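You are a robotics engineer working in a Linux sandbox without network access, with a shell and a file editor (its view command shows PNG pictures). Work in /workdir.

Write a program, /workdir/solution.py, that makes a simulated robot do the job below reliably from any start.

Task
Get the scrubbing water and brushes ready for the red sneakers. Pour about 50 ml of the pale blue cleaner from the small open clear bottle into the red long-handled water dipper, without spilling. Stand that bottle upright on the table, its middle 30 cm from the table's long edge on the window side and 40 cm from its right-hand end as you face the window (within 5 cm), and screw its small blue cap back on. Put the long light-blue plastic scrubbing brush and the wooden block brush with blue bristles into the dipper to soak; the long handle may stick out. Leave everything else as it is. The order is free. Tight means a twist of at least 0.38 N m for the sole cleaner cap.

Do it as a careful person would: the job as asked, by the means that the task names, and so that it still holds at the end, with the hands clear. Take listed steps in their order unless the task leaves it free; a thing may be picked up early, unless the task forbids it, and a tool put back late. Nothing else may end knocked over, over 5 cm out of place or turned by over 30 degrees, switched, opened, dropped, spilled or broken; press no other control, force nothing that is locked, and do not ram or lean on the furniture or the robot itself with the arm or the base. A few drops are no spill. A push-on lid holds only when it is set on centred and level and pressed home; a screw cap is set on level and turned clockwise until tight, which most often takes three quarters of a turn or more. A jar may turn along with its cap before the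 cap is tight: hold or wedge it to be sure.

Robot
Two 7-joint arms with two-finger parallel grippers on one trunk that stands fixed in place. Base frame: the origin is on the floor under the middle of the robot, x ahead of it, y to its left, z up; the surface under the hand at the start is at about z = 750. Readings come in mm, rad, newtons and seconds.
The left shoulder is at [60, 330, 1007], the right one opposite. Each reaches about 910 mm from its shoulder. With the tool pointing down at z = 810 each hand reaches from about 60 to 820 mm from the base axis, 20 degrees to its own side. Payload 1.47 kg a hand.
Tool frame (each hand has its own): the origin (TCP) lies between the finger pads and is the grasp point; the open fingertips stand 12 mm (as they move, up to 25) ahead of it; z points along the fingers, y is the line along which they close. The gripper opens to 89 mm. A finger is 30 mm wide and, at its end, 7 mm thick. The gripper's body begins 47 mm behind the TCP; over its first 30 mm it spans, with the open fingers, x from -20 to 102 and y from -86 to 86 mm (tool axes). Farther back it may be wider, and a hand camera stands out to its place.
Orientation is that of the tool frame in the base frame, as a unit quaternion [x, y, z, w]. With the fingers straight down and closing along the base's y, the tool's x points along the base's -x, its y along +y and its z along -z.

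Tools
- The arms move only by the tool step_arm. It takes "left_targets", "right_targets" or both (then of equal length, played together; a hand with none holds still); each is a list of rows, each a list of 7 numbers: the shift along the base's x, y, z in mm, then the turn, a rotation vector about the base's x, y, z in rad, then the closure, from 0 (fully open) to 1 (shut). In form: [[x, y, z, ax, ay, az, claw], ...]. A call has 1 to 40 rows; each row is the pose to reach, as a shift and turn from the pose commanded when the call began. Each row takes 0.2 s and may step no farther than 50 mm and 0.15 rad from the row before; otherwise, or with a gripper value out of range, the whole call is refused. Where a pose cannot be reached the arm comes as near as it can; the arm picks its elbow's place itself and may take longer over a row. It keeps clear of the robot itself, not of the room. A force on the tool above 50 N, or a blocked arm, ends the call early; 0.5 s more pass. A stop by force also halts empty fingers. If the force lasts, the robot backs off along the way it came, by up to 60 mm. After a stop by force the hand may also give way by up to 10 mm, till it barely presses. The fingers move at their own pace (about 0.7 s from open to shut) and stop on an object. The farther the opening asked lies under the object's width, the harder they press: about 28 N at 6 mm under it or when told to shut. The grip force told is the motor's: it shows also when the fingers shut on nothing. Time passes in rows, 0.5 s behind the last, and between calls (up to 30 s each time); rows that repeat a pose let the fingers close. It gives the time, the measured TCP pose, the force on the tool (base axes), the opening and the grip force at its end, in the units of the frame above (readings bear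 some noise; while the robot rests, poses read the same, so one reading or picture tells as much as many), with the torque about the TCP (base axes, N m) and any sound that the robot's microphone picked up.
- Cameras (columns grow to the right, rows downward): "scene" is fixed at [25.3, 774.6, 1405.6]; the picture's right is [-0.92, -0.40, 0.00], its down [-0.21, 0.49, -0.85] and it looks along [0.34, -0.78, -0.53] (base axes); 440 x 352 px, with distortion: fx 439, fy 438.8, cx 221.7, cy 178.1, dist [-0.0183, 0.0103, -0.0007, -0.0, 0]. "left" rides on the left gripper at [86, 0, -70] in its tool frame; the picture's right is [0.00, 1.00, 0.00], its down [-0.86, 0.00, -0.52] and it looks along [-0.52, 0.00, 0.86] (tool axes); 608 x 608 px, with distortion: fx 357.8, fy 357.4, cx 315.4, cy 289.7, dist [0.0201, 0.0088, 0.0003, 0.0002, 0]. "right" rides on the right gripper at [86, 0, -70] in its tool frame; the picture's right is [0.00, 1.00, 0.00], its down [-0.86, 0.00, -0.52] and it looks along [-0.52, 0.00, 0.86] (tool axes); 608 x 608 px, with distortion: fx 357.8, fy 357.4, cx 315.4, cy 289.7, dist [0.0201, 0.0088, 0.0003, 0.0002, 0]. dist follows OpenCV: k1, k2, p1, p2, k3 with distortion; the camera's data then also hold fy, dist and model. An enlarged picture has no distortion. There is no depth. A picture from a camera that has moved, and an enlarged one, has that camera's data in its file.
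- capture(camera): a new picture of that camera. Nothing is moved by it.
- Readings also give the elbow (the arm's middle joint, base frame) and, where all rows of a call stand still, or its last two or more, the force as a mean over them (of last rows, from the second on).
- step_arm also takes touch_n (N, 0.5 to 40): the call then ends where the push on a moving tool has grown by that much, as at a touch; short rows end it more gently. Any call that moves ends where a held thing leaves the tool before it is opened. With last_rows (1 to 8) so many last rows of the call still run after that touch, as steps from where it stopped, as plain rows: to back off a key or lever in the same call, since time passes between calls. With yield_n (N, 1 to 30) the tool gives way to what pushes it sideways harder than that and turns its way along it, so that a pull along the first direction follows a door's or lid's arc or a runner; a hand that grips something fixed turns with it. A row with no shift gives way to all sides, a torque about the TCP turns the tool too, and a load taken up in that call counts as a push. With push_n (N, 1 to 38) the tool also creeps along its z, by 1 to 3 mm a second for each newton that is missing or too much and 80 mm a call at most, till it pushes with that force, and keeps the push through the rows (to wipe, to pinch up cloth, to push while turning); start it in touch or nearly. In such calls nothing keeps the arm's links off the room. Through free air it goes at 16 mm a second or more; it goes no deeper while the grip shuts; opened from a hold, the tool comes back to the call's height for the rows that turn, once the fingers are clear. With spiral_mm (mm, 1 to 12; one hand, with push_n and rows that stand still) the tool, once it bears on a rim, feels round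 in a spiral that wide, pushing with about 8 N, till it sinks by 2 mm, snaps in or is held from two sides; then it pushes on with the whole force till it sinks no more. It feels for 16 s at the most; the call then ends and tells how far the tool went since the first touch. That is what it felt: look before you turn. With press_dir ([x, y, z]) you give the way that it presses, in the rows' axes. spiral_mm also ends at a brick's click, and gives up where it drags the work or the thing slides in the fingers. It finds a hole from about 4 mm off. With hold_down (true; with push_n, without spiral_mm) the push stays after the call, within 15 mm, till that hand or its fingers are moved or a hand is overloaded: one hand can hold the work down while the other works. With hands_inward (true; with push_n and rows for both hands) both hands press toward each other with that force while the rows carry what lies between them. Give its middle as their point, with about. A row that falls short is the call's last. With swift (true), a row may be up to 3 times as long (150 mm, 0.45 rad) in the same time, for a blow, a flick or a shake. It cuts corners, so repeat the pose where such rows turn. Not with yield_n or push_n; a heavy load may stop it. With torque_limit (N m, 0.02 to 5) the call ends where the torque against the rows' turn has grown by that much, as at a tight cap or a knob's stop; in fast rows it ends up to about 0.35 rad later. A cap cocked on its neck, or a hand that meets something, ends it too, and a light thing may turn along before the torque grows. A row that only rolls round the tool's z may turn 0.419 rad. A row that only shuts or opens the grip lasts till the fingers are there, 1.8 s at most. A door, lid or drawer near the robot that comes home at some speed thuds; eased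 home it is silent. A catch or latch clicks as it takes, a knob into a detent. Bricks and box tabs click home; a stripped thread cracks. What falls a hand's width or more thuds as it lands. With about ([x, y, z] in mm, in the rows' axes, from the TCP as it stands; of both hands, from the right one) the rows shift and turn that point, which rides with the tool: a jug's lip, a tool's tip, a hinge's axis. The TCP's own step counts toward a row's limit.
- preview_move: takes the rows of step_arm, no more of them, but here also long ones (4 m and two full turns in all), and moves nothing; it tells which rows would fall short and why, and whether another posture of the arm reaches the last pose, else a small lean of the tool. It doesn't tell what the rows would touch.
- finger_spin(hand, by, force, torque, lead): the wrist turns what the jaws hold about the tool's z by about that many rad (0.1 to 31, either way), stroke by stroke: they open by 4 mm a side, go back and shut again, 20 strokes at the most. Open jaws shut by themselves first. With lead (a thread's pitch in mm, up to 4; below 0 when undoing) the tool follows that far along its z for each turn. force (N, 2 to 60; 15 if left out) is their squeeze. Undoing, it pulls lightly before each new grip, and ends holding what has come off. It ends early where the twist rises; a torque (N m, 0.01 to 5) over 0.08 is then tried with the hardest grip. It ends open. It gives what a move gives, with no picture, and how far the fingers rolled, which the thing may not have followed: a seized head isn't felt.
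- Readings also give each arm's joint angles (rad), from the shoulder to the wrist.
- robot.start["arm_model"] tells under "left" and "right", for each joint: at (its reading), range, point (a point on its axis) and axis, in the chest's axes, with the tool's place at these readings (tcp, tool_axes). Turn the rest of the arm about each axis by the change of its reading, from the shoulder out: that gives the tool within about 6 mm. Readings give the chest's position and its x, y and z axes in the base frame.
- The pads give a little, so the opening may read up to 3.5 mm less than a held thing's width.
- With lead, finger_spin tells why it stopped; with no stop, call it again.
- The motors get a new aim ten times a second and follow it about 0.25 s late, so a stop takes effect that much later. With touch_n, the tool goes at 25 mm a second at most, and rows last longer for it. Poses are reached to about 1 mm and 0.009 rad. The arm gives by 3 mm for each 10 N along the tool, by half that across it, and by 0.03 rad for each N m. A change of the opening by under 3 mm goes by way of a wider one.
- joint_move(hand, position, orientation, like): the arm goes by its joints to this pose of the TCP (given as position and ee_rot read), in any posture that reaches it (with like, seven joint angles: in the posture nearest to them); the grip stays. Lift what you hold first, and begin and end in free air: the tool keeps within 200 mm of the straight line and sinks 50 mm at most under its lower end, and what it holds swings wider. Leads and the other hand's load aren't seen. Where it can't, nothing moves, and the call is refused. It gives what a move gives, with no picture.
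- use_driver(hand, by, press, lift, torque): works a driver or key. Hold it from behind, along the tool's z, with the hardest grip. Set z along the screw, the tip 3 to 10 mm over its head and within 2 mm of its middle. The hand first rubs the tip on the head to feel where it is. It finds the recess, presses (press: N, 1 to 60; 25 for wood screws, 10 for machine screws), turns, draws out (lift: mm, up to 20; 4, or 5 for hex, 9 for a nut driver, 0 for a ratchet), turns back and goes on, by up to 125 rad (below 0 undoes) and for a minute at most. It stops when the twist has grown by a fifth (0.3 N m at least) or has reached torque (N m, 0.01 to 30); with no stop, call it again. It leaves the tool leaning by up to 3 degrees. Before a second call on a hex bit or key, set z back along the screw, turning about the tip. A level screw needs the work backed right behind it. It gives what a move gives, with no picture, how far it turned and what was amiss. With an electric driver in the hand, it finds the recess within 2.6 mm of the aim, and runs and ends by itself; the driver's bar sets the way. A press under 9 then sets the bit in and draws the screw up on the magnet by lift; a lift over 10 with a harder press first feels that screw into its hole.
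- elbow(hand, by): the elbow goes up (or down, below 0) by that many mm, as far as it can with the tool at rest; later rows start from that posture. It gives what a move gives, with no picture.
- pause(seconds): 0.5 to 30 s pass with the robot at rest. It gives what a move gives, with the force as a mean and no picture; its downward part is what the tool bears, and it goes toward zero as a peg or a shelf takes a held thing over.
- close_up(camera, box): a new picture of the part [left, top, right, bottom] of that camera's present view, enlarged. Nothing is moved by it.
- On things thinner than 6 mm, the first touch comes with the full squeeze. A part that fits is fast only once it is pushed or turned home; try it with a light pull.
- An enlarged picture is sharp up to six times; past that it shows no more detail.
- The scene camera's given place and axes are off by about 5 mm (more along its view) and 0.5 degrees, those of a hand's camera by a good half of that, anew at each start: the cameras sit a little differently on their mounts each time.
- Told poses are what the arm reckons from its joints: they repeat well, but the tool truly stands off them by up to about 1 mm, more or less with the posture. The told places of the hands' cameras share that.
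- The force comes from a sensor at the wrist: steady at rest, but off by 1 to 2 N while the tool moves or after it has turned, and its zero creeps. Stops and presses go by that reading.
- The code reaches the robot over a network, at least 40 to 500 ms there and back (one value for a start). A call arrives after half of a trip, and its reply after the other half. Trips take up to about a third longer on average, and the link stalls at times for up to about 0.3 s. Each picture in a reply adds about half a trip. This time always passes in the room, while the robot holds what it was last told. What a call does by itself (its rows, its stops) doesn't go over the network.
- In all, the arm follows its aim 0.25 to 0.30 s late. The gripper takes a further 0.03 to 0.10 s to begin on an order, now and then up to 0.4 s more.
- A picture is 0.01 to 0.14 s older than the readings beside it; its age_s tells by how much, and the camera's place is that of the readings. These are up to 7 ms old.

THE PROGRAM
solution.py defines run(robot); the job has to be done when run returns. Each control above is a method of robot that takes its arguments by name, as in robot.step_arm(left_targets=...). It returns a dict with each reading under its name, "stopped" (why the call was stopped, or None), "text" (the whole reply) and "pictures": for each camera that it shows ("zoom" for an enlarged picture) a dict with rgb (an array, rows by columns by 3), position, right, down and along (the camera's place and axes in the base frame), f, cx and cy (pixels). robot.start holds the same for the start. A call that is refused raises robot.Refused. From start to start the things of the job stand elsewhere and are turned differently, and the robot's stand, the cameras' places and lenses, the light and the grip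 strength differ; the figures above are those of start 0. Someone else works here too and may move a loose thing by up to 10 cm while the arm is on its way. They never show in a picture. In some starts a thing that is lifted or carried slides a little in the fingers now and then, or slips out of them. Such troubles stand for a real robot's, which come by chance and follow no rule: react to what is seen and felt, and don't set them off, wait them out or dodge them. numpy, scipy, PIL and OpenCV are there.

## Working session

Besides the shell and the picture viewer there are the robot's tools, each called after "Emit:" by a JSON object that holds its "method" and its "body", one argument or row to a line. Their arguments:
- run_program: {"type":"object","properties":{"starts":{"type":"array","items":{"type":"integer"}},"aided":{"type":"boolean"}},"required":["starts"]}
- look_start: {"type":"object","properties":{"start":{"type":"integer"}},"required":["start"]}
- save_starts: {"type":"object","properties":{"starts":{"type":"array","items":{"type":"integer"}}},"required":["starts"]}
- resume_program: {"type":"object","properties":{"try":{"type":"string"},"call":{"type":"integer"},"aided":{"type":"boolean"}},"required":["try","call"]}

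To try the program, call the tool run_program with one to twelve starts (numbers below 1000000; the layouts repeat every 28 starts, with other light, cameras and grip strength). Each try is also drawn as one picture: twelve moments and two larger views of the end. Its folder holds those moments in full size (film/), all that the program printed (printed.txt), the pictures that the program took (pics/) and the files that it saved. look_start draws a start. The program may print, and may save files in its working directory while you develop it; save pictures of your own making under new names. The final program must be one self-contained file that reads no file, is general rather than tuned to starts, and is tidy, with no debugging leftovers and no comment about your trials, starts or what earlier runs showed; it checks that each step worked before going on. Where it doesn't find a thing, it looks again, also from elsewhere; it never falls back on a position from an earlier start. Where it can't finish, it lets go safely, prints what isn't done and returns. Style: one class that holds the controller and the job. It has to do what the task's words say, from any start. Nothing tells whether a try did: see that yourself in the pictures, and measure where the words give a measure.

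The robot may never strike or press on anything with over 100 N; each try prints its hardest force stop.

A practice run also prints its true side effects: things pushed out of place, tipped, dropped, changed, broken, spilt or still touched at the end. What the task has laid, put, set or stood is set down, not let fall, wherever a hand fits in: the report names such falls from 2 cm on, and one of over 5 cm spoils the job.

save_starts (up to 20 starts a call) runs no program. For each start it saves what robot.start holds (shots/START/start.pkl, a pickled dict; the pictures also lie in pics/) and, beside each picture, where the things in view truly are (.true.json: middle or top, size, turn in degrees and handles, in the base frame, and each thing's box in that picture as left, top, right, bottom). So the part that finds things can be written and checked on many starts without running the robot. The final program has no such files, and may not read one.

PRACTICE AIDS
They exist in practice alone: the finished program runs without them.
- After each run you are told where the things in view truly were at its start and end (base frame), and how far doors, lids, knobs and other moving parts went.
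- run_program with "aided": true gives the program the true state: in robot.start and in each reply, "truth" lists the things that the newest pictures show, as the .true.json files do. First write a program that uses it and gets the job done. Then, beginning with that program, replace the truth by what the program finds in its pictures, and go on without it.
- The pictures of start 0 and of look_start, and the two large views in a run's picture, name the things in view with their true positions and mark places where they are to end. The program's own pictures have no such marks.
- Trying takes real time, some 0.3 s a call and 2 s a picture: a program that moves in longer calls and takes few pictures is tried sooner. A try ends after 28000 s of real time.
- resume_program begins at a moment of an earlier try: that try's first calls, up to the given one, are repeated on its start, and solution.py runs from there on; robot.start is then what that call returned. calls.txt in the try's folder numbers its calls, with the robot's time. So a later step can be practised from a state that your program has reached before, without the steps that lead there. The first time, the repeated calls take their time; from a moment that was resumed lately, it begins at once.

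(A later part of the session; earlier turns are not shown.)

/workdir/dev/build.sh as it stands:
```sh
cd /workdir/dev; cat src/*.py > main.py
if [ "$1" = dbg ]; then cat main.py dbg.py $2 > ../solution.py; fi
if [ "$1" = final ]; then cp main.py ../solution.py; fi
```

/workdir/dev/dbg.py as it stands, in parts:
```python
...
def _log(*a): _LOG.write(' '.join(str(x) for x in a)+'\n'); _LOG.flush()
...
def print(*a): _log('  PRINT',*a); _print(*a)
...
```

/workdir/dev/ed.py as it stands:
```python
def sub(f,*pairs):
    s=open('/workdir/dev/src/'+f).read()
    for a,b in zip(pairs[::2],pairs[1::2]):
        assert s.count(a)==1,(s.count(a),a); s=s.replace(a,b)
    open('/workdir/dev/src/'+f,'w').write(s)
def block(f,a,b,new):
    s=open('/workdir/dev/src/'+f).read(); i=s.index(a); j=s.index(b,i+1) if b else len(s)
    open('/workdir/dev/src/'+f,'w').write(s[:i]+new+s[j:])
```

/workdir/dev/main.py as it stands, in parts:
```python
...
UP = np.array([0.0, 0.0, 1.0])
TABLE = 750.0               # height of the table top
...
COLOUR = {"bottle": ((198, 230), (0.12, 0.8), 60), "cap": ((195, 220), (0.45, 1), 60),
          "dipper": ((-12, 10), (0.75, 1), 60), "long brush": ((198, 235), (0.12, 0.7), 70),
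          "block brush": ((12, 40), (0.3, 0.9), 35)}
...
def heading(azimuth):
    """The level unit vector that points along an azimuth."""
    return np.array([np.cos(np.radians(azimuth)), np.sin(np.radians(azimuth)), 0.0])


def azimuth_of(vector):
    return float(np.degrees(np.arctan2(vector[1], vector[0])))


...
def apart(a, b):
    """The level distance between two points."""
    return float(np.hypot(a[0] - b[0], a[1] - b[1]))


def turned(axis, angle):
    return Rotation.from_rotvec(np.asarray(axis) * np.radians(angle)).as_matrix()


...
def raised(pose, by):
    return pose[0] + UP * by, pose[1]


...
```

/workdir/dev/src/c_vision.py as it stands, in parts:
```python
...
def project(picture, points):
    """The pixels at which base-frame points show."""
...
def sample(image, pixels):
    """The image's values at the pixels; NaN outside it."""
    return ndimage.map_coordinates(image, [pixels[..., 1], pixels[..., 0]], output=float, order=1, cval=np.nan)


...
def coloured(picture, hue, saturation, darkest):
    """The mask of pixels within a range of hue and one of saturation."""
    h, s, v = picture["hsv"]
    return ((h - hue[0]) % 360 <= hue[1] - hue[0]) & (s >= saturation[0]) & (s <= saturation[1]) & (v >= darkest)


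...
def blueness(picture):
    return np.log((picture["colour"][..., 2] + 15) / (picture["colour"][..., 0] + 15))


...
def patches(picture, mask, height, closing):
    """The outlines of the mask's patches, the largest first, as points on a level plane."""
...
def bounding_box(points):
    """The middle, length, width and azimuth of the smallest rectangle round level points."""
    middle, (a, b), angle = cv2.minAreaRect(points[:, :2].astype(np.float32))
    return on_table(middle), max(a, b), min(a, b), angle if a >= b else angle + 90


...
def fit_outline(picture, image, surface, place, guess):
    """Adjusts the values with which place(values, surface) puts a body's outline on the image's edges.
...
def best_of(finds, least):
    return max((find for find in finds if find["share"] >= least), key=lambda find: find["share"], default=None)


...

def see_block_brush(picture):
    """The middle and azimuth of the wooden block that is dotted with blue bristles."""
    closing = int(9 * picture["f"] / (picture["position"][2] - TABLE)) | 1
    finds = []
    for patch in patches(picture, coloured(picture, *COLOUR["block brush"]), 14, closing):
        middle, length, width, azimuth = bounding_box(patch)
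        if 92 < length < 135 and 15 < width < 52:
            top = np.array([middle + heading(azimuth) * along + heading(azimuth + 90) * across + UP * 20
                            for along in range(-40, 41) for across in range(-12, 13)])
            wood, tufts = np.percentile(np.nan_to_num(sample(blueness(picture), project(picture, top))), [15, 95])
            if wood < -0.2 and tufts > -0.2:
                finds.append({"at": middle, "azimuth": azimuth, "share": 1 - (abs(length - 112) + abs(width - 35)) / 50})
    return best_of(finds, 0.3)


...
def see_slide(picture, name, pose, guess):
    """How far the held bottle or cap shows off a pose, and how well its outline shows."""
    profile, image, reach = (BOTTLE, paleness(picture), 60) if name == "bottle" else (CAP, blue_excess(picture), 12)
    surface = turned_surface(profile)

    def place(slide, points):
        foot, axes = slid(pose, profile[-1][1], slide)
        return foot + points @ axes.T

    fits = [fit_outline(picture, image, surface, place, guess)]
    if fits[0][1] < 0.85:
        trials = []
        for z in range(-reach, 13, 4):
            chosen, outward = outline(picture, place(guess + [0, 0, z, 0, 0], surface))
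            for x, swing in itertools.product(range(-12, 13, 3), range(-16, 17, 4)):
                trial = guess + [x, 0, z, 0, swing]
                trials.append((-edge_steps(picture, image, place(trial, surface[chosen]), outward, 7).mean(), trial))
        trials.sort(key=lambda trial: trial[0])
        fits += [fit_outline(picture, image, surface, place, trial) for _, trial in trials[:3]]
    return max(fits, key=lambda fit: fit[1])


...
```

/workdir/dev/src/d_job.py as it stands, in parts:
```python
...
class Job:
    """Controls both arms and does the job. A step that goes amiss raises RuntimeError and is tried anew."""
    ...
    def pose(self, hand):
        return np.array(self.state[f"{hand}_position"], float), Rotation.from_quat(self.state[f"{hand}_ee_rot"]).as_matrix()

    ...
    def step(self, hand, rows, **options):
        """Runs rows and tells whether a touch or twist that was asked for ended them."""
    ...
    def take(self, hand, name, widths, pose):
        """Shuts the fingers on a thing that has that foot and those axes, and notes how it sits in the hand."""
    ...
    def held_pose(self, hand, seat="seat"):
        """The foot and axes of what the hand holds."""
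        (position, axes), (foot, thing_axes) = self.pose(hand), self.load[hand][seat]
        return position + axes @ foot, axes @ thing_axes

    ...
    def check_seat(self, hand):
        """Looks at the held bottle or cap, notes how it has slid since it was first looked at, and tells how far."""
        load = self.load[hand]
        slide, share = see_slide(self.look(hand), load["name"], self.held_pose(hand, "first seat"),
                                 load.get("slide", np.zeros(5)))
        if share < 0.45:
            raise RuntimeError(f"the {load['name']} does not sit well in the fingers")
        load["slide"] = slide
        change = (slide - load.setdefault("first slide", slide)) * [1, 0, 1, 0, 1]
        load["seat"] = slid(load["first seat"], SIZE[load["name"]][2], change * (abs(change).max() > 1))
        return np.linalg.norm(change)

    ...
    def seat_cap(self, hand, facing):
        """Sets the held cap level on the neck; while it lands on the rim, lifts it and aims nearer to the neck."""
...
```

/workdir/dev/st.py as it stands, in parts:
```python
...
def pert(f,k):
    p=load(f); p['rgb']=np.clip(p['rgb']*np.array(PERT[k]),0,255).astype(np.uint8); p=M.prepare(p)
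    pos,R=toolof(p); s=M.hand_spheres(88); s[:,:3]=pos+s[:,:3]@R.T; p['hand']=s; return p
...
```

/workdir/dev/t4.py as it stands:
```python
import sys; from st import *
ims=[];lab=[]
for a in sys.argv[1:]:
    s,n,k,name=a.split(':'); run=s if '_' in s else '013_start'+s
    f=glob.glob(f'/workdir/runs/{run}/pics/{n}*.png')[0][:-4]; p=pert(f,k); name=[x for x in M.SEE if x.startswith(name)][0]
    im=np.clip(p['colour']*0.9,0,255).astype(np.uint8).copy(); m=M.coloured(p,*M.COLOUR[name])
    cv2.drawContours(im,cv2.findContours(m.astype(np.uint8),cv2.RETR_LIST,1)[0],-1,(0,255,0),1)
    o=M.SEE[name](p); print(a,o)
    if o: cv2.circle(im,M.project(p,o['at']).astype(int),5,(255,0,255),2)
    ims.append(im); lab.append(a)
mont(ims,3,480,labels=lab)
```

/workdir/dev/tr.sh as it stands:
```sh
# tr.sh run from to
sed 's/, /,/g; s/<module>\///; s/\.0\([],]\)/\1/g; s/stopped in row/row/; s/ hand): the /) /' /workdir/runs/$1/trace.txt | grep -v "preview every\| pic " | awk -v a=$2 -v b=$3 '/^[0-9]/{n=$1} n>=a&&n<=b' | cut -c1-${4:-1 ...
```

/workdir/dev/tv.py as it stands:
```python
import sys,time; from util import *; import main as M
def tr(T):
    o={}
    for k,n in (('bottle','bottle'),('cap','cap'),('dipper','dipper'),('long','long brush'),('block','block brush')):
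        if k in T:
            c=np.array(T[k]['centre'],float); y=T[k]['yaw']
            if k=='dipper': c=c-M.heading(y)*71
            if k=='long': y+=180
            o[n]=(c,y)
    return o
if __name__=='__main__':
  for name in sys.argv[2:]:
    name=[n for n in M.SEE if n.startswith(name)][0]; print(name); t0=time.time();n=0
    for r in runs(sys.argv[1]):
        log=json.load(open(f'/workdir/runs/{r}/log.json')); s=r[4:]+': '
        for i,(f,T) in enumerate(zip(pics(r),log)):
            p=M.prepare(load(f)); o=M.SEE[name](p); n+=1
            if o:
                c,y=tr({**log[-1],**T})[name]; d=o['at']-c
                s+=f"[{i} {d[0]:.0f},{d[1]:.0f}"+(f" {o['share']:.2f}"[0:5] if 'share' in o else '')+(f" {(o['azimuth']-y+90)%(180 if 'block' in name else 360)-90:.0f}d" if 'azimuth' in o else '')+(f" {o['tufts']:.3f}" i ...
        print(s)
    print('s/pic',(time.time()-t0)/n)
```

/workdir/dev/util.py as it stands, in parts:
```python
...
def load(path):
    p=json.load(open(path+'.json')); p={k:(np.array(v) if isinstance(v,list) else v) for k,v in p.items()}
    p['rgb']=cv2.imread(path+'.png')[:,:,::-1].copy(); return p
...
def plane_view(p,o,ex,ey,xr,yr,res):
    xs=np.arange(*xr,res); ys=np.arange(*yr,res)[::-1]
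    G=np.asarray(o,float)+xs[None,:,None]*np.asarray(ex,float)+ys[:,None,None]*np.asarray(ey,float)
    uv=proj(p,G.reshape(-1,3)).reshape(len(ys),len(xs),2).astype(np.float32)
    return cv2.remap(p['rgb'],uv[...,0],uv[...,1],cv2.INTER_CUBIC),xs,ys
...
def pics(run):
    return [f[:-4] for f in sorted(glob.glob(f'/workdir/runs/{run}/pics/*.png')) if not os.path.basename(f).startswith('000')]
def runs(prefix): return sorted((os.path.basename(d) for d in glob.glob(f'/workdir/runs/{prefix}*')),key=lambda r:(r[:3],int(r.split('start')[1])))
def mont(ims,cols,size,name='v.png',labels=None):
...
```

```bash
cd /workdir/dev; export OMP_NUM_THREADS=1 OPENBLAS_NUM_THREADS=1; cat > fp.py <<'E'
import sys,re
for l in sys.stdin:
    m=re.findall(r'\[(\d+) (-?\d+),(-?\d+) ([\d.]+)',l)
    print(l[:8],len(m),'false',[' '.join(x) for x in m if abs(int(x[1]))+abs(int(x[2]))>20],'true',[x[3] for x in m if abs(int(x[1]))+abs(int(x[2]))<=20 and int(x[0])in(4,5)])
E
python3 tv.py 013 block | python3 fp.py; python3 t4.py 13:008:base:block 13:010:base:block 15:010:x1.4:block 15:008:x1.4:block 2>&1 | tail -4; ls ../runs/013_start13/pics | grep png| head -9 | tr '\n' ' '
```

```text
block br 0 false [] true []
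start13: 10 false ['4 383 86 0.61'] true ['0.91']
start14: 22 false ['20 489 400 0.51', '26 349 249 0.77', '96 262 190 0.70'] true ['0.54', '0.88']
start15: 10 false [] true ['0.78', '0.86']
start16: 21 false ['11 546 261 0.50', '37 249 311 0.67', '38 250 313 0.66', '40 251 313 0.56', '47 260 197 0.59', '49 252 315 0.72', '51 253 315 0.70', '58 262 197 0.63', '62 251 311 0.54', '71 250 312 0.65', '73 250 313 0.65'] true ['0.51', '0.94']
start17: 15 false ['7 346 87 0.60', '59 264 179 0.65', '60 264 178 0.64', '64 266 170 0.71'] true ['0.96']
start18: 11 false ['38 260 175 0.74'] true ['0.86', '0.90']
start19: 15 false ['7 342 102 0.40', '24 532 -638 0.63', '33 258 176 0.93', '34 261 176 0.95', '37 -7 35 0.38'] true ['0.56', '0.94']
start20: 10 false [] true ['0.54', '0.86']
start21: 12 false ['7 348 98 0.74', '33 276 200 0.86', '34 274 198 0.74', '38 260 174 0.81'] true ['0.93']
start22: 14 false ['7 346 95 0.42', '10 344 228 0.91', '24 537 -651 0.68', '33 270 188 0.86'] true ['0.82', '0.87']
start23: 13 false ['33 270 187 0.81', '34 267 187 0.74', '38 261 170 0.84'] true ['0.56', '0.93']
start24: 11 false ['24 532 -637 0.63', '33 279 193 0.81'] true ['0.56', '0.93']
s/pic 0. 0 false [] true []
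  File "/workdir/dev/t4.py", line 5, in <module>
    f=glob.glob(f'/workdir/runs/{run}/pics/{n}*.png')[0][:-4]; p=pert(f,k); name=[x for x in M.SEE if x.startswith(name)][0]
      ~~~~~~~~~~~~~~~~~~~~~~~~~~~~~~~~~~~~~~~~~~~~~~~^^^
IndexError: list index out of range
000_left.png 000_right.png 000_scene.png 001_right.png 002_left.png 005_right.png 007_right.png 010_left.png 012_left.png 
```

```bash
cd /workdir/dev; export OMP_NUM_THREADS=1; cat > t6.py <<'E'
from st import *
ims=[];lab=[]
for s,i in ((19,34),(22,10),(14,26),(21,7),(16,49),(22,24),(14,4),(14,5),(16,5),(15,5),(19,32),(16,33)):
    p=pert(pics('013_start%d'%s)[i],'base'); o=M.see_block_brush(p)
    if not o: print(s,i); continue
    p['rgb']=np.clip(p['colour'],0,255).astype(np.uint8)
    im,_,_=plane_view(p,o['at']+[0,0,20],M.heading(o['azimuth']),M.heading(o['azimuth']+90),(-90,90),(-90,90),0.6)
    ims.append(im); lab.append('%d/%d %.2f'%(s,i,o['share']))
mont(ims,4,300,labels=lab)
E
python3 t6.py
```

```text
19 32
```

View /workdir/dev/v.png

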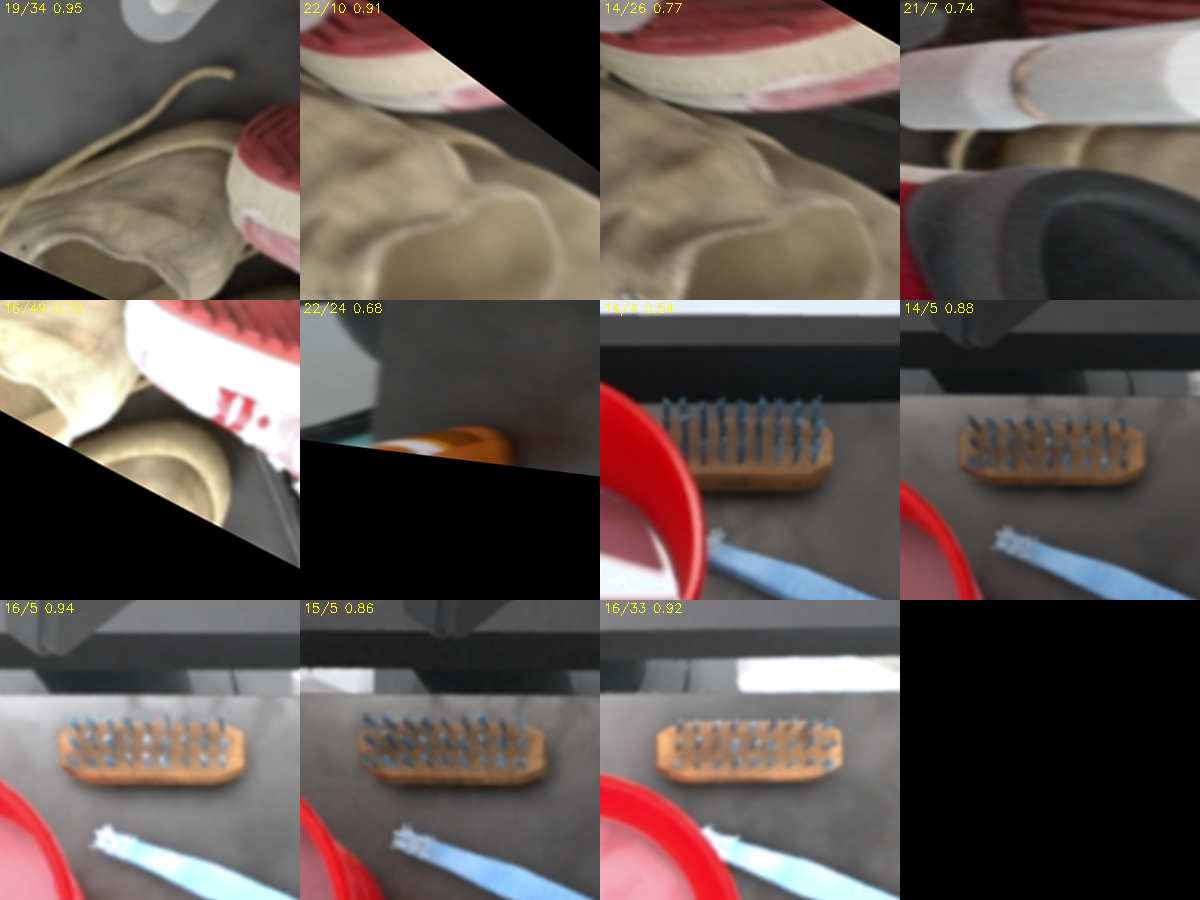

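```bash
cd /workdir/dev; export OMP_NUM_THREADS=1; cat > t7.py <<'E'
from st import *; import tv
T_,F_=[],[]
for r in runs('013')+runs('012'):
    log=json.load(open(f'/workdir/runs/{r}/log.json'))
    for i,(f,T) in enumerate(zip(pics(r),log)):
        if i>45: break
        p=pert(f,'base'); o=M.see_block_brush(p)
        if not o: continue
        c,y=tv.tr({**log[-1],**T})['block brush']
        if c[2]>790: continue
        al,ac=np.arange(-44,45.),np.arange(-36,37.,2)
        G=o['at']+[0,0,28]+ac[:,None,None]*M.heading(o['azimuth']+90)+al[:,None]*M.heading(o['azimuth'])
        b=np.nan_to_num(M.sample(M.blueness(p),M.project(p,G)))
        rip=abs(np.fft.rfft(b*np.hanning(len(al)))[:,7:10]).max(1)*4/len(al)
        w=np.maximum(rip-rip.max()/2,0)
        (T_ if M.apart(c,o['at'])<20 else F_).append((round(float(np.percentile(rip,80)),3),round(float(w@ac/w.sum())),r[-2:],i))
print(len(T_),sorted(T_)[:12],sorted(T_,key=lambda x:-abs(x[1]))[:8]); print(len(F_),sorted(F_)[-8:])
E
python3 t7.py
```

```text
134 [(0.034, 8, '20', 0), (0.035, 2, '15', 0), (0.041, 0, '23', 0), (0.043, 0, '16', 1), (0.044, -1, '19', 1), (0.045, 1, '17', 0), (0.046, 0, '16', 35), (0.05, 6, '18', 31), (0.052, 3, '19', 0), (0.053, -1, '17', 1), (0.053, 4, '18', 0), (0.055, 0, '23', 31)] [(0.069, -12, '15', 30), (0.093, 9, '23', 30), (0.034, 8, '20', 0), (0.061, -8, '22', 0), (0.059, 7, '15', 31), (0.05, 6, '18', 31), (0.072, 6, '20', 31), (0.073, 6, '21', 30)]
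17 [(0.01, 8, '14', 26), (0.01, 19, '16', 11), (0.012, 2, '22', 24), (0.015, 23, '13', 4), (0.018, -21, '12', 6), (0.019, 0, '24', 24), (0.025, 2, '19', 24), (0.075, -14, '12', 7)]
```

```bash
cd /workdir/dev; for r in 012_start10 013_start14 013_start24 013_start18 013_start20; do echo $r; grep "see_slide ('bottle'\|see_level" ../runs/$r/trace.txt | sed "s/ *see_slide ('bottle', //; s/ *see_//; s/ ([0-9.]*s)//; s/, /,/g" | tr '\n' ' '; echo; done; grep -l "TRUE" ../runs/01[0-3]*/trace.txt | wc -l; for r in ../runs/01[0-3]*; do echo -n "$(basename $r): "; grep -c . $r/calls.txt; done | tr '\n' ' '
```

```text
012_start10
level 75.75 [-3.3,-1.1,4.3,0.3,-0.7],0.86) [0.0,-1.1,-2.3,-0.2,2.9],0.53) [-0.5,-1.2,-16.1,0.8,0.9],0.57) [-0.7,-1.4,-19.4,0.8,0.4],0.67) [-1.0,-0.7,-40.1,0.5,-0.7],1.0) 
013_start14
level 72.5 level 72.5 [-0.1,-0.5,-0.8,0.4,-0.0],0.83) level 72.75 [-1.3,-0.2,-1.9,0.1,-0.7],0.88) [-0.9,-0.6,-0.2,-0.2,-0.2],0.79) [-1.5,-0.9,-1.8,0.0,-0.8],0.93) [-1.3,-0.8,-0.9,-0.1,-0.7],0.99) [-0.7,-0.7,-0.5,0.2,-0.9],0.81) [-1.0,-0.6,-2.3,0.0,-0.6],0.9) [-4.1,-0.3,-7.6,-0.1,-1.9],0.99) [-4.2,-0.2,-7.1,-0.1,-2.0],0.99) level 38.0 
013_start24
level 72.5 level 72.5 [-0.9,-0.0,-3.5,-0.1,-0.5],0.86) [-0.8,-0.5,-3.4,-0.2,-0.5],0.81) [3.8,-0.8,-1.3,0.4,-8.4],0.76) [-0.4,-0.4,-2.6,0.0,-0.7],0.94) [0.2,0.1,-2.4,-0.0,-1.3],0.85) [-1.9,0.4,-7.7,0.1,-4.1],0.9) [-2.0,0.3,-8.3,0.1,-4.0],0.93) [-2.2,-0.0,-8.0,0.1,-4.1],0.93) level 34.25 
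013_start18
level 73.0 level 73.0 [-0.6,-0.5,-0.1,-0.0,0.1],0.88) [-0.2,-0.3,1.9,0.0,0.3],0.76) [-0.3,-0.3,2.6,0.1,0.5],0.81) [-0.6,-0.8,0.6,-0.2,-0.0],0.88) [-0.7,-0.8,1.7,-0.2,-0.8],0.74) [-0.3,-1.2,-0.3,-0.1,-0.0],0.74) [-0.5,-0.8,-0.1,-0.0,0.1],0.89) [-0.7,-0.3,-0.4,-0.1,0.1],0.92) level 33.75 
013_start20
level 72.75 level 72.75 [-1.3,0.3,1.6,0.1,-0.4],0.89) [-0.9,0.3,1.7,0.1,-0.3],0.89) [-0.8,0.0,1.9,0.2,-0.5],0.92) [-0.6,0.1,3.0,0.2,-0.4],0.93) [0.1,-0.1,3.9,-0.6,-1.7],0.76) [-0.9,0.9,2.8,-0.0,-0.3],0.82) [-1.0,0.8,2.1,0.1,-0.5],0.89) [-1.2,0.1,1.8,0.1,-0.3],0.9) level 33.0 
18
010_start1: 28 010_start2: 28 010_start4: 28 010_start6: 28 010_start7: 28 010_start8: 28 011_start2: 58 011_start6: 58 012_start10: 39 012_start11: 116 012_start12: 127 012_start25: 70 013_start13: 263 013_start14: 347 013_start15: 158 013_start16: 236 013_start17: 245 013_start18: 158 013_start19: 158 013_start20: 160 013_start21: 158 013_start22: 156 013_start23: 156 013_start24: 154 
```

```bash
cd /workdir/dev; cat > e.py <<'E'
from ed import *
block('c_vision.py','def see_block_brush','SEE = {','''def see_tufts(picture, middle, azimuth):
    """How far to the left of a block's middle its evenly spaced blue tufts show; None if they do not."""
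    along, across = np.arange(-44.0, 45), np.arange(-36.0, 37, 2)
    points = middle + UP * 28 + across[:, None, None] * heading(azimuth + 90) + along[:, None] * heading(azimuth)
    rows = np.nan_to_num(sample(blueness(picture), project(picture, points))) * np.hanning(len(along))
    ripple = abs(np.fft.rfft(rows)[:, 7:10]).max(1) * 4 / len(along)
    return np.average(across, weights=ripple > ripple.max() / 2) if np.percentile(ripple, 80) > 0.028 else None


def see_block_brush(picture):
    """The middle and azimuth of the wooden block with the blue tufts, which may lie on its side."""
    closing = int(9 * picture["f"] / (picture["position"][2] - TABLE)) | 1
    finds = []
    for patch in patches(picture, coloured(picture, *COLOUR["block brush"]), 14, closing):
        middle, length, width, azimuth = bounding_box(patch)
        if 92 < length < 135 and 12 < width < 52:
            tufts = see_tufts(picture, middle, azimuth)
            if tufts and abs(tufts) > 15:
                middle = middle + heading(azimuth + 90) * 12 * np.sign(tufts)
            if tufts is not None or apart(middle, picture["expected"].get("block brush", UP)) < 15:
                finds.append({"at": middle, "azimuth": azimuth, "share": 1 - (abs(length - 112) + abs(width - 35)) / 60})
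    return best_of(finds, 0.3)


''')
sub('c_vision.py','''    fits = [fit_outline(picture, image, surface, place, guess)]
    if fits[0][1] < 0.85:''','''    near = fit_outline(picture, image, surface, place, guess)
    fits = [near]
    if near[1] < 0.85:''','''    return max(fits, key=lambda fit: fit[1])''','''    return max(fits, key=lambda fit: fit[1] + 0.1 * (fit is near))''')
sub('d_job.py','change * (abs(change).max() > 1))','change * (abs(change) > [1, 1, 1, 1.5, 1.5]))')
E
python3 e.py; cat > x1.py <<'E'
def _run(robot):
    J=Job(robot); h='right'; J.closure[h]=1.0; p,R=J.pose(h); az=azimuth_of(R[:,0])
    J.take(h,'cap',(26,33),(p-UP*25.5,turned(UP,az))); J.check_seat(h)
    d=(-2.5,3)
    J.things['bottle']={'at':np.array([610.4+d[0],-216.3+d[1],750])}; _log('TRY',d)
    J.seat_cap(h,az)
E
sh build.sh dbg x1.py
```

```text
(no output)
```

Emit:
{"method": "resume_program", "body": {
  "try": "013_start17",
  "call": 71,
  "aided": true
}}

```text
start 17: the program ran to its end; ended at 137 s after 37 calls; force stops 0; side effects: sole cleaner/cap is still touched; picture: runs/018_start17/film.png
truly, at the start (base frame, mm): sole cleaner bottle middle [556.0, -159.0, 808.0], turned 41.0 degrees; red water dipper middle [318.0, -41.0, 812.0], turned -125.0 degrees; right table top top [556.0, -380.0, 750.0], turned -90.0 degrees; blue scrubbing brush middle [339.0, 197.0, 765.0], turned -111.0 degrees; blue-bristled block brush middle [245.0, 120.0, 771.0], turned -90.0 degrees; soap pump middle [449.0, 102.0, 912.0], slid to -0.0 (shut 0.0, open 10.0); pump top middle [448.0, 106.0, 823.0], turned -90.0 degrees; white spray cap middle [539.0, 68.0, 867.0], turned -102.0 degrees; white cleaner spray button middle [542.0, 111.0, 856.0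], slid to -0.0 (shut 0.0, open 4.0); clear spray cap middle [542.0, 111.0, 848.0], turned -90.0 degrees; soap pump bottle middle [448.0, 106.0, 813.0], turned -90.0 degrees; waterproofing spray can middle [539.0, 68.0, 805.0], turned -102.0 degrees; white cleaner spray middle [542.0, 111.0, 798.0], turned -90.0 degrees; sole cleaner cap middle [470.0, -230.0, 757.0], turned -90.0 degrees
truly, at the end (base frame, mm): sole cleaner bottle middle [609.0, -216.0, 808.0], turned 18.0 degrees; red water dipper middle [318.0, -41.0, 812.0], turned -125.0 degrees; right table top top [556.0, -380.0, 750.0], turned -90.0 degrees; blue scrubbing brush middle [339.0, 197.0, 765.0], turned -111.0 degrees; blue-bristled block brush middle [245.0, 120.0, 771.0], turned -90.0 degrees; sole cleaner cap middle [609.0, -216.0, 866.0], turned 127.0 degrees; glass jar middle [615.0, -415.0, 836.0], turned -90.0 degrees; left red sneaker middle [704.0, 6.0, 834.0], turned 5.0 degrees; white spray cap middle [539.0, 68.0, 867.0], turned -102.0 degrees; waterproofing spray can middle [539.0, 68.0, 805.0], turned -102.0 degrees; soap pump middle [449.0, 102.0, 912.0], slid to -0.0 (shut 0.0, open 10.0); phone middle [346.0, -352.0, 755.0], turned -95.0 degrees; white cleaner spray button middle [542.0, 111.0, 856.0], slid to -0.0 (shut 0.0, open 4.0); clear spray cap middle [542.0, 111.0, 848.0], turned -90.0 degrees; pump top middle [448.0, 106.0, 823.0], turned -90.0 degrees; white cleaner spray middle [542.0, 111.0, 798.0], turned -90.0 degrees
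truly, parts that move: soap pump slides from 0 (shut) to 10 (open) mm: -0 at the start, -0 to -0 on the way, -0 at the end; white cleaner spray button slides from 0 (shut) to 4 (open) mm: -0 at the start, -0 to -0 on the way, -0 at the end; small spray bottle trigger turns from 0 (shut) to 20 (open) degrees: -0 at the start, -0 to -0 on the way, -0 at the end
```

```bash
cd /workdir/dev; sh tr.sh 015_start17 0 99 110 | grep -v "see_slide\|seat_cap/move.* 89[4-6]" | head -60
```

```text
sed: can't read /workdir/runs/015_start17/trace.txt: No such file or directory
```

```bash
cd /workdir/dev; sh tr.sh 018_start17 0 99 100 | grep -v "see_slide\|seat_cap/move.*,89[4-6].*,0\]" | head -60
```

```text
      TRUE bottle [610,-216,808] yaw 18.0 tilt 0 [750,866]
      TRUE dipper [318,-41,812] yaw -125.0 tilt 0 [750,874]
      TRUE long [339,197,765] yaw -111.0 tilt 0 [750,780]
      TRUE block [245,120,771] yaw -90.0 tilt 0 [750,793]
      TRUE cap [610,-214,915] yaw 127.0 tilt 0 [908,922]
1 98.1 _run/take/grip r [609.9,-214.6,933.9] F [-0.1,0.2,0] T [-0.03,0,-0.01] w 29.6 27.7 q [0.2,0.3
TRY (-2.5,3)
4 99.9 _run/seat_cap/move r [607.7,-214,900.6] F [-0.1,0.2,0] T [-0.04,-0.01,-0.01] w 29.6 28.3 q [0
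6 102.2 _run/seat_cap/move r [607.4,-213,891.5] F [0.1,-0.2,0.4] T [0.01,0,0] w 29.6 27.6 q [0.2,0.4
      TRUE cap [607,-213,873] yaw 127.0 tilt 0 [866,880]
8 103.9 _run/seat_cap/feel_rim r [607.7,-213,891.5] F [-0.7,0,3.2] T [-0.07,0.01,-0.01] w 29.6 27.8 
9 105.3 _run/seat_cap/feel_rim r [606.9,-213.1,892.6] F [0,0.1,0.1] T [-0.02,0,0] w 29.6 27.9 q [0.2
     feel_rim [0.15,-0.99,0] (0.0s)
10 106.0 _run/seat_cap/move r [608.3,-214.4,895.8] F [0,0.1,-0.3] T [-0.02,0,-0.01] w 29.6 28.0 q [0
11 107.9 _run/seat_cap/move r [608.2,-213.6,891.4] F [0.1,-0.4,0.5] T [0.05,0.03,0.01] w 29.6 27.4 q
      TRUE cap [608,-214,873] yaw 127.0 tilt 0 [866,880]
13 109.6 _run/seat_cap/feel_rim r [608.2,-213.9,891.3] F [0,0.2,3.9] T [-0.03,0,0.01] w 29.6 27.7 q 
14 110.9 _run/seat_cap/feel_rim r [607.6,-213.8,892.7] F [0.2,-0.2,-0.1] T [0.01,0.03,0] w 29.6 28.5
     feel_rim [0.56,-0.83,0] (0.0s)
16 113.5 _run/seat_cap/move r [608.1,-214.9,891.4] F [0.3,-0.2,0.7] T [-0.01,0.01,0.01] w 29.6 27.7 
      TRUE cap [608,-215,873] yaw 127.0 tilt 0 [866,880]
18 115.1 _run/seat_cap/feel_rim r [608.3,-214.8,891.3] F [-0.5,-0.2,3.4] T [-0.05,0,0] w 29.6 27.5 q
19 116.5 _run/seat_cap/feel_rim r [608,-214.9,892.4] F [-0.4,-0.2,-0.1] T [0.02,-0.05,0.01] w 29.6 2
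     feel_rim [-0.57,-0.82,0] (0.0s)
21 119.2 _run/seat_cap/move r [607.8,-215.3,891.3] F [-0.1,-0.1,1] T [0,0.01,-0.01] w 29.6 28.1 q [0
23 120.8 _run/seat_cap/feel_rim r [608,-215.3,891.2] F [-0.5,-0.2,3.1] T [-0.02,-0.03,0] w 29.6 28.2
24 122.2 _run/seat_cap/feel_rim r [607.7,-215.4,892.8] F [-0.2,0,0.1] T [-0.02,-0.03,0] w 29.6 27.9 
     feel_rim [0.79,0.61,0] (0.0s)
25 123.0 _run/seat_cap/move r [608.2,-214.4,896.1] F [-0.2,-0.1,-0.1] T [0.02,-0.04,0.01] w 29.6 27.
26 124.8 _run/seat_cap/move r [608.5,-215.2,891.4] F [-0.2,-0.2,0.7] T [0,0.01,-0.01] w 29.6 27.0 q 
      TRUE cap [609,-215,873] yaw 127.0 tilt 0 [866,880]
28 126.4 _run/seat_cap/feel_rim r [608.7,-215,891.3] F [0,-0.4,3] T [-0.03,-0.01,0] w 29.6 28.2 q [0
29 127.8 _run/seat_cap/feel_rim r [608.5,-215.1,892.6] F [0,-0.3,0.2] T [0.04,0.01,0] w 29.6 27.8 q 
     feel_rim [0.27,-0.96,0] (0.0s)
30 128.6 _run/seat_cap/move r [608.2,-216.1,895.7] F [0,0,0.1] T [-0.01,0.01,-0.01] w 29.6 27.9 q [0
31 130.5 _run/seat_cap/move r [608.5,-215.8,891.3] F [0.3,-0.1,0.7] T [0.01,0.04,0] w 29.6 28.1 q [0
      TRUE cap [608,-216,873] yaw 127.0 tilt 0 [866,880]
33 132.1 _run/seat_cap/feel_rim r [608.9,-215.6,891.2] F [-0.2,-0.3,4.4] T [-0.04,0,0] w 29.6 27.6 q
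34 133.5 _run/seat_cap/feel_rim r [607.9,-215.5,892.5] F [0.2,0.1,0] T [0,0.03,0] w 29.6 27.8 q [0.2
     feel_rim [0.8,-0.6,0] (0.0s)
36 136.8 _run/seat_cap/move r [609.2,-216,884.5] F [-0.1,0.1,0.4] T [-0.01,-0.04,0] w 29.6 28.3 q [0
      TRUE bottle [609,-216,808] yaw 18.0 tilt 0 [750,866]
      TRUE cap [609,-216,866] yaw 127.0 tilt 0 [859,873]
```

```bash
cd /workdir/dev; cat > e.py <<'E'
from ed import *
block('d_job.py','        touch, readings = self.pose(hand), []','    def seat_cap','''        edge, readings = self.held_pose(hand)[0] - self.pose(hand)[0], []
        for lift in (-5, 0, 0, 7, 0, 0):
            self.step(hand, self.rows(hand, [raised(self.pose(hand), lift)] * 2))
            readings.append([self.state[f"{hand}_ft_force"], self.state[f"{hand}_ft_torque"]])
        force, torque = np.mean(readings[:3], axis=0) - np.mean(readings[3:], axis=0)
        return heading(azimuth_of(np.cross(UP, 1000 * torque - np.cross(edge, force))))

''')
E
python3 e.py; sh build.sh dbg
```

```text
(no output)
```

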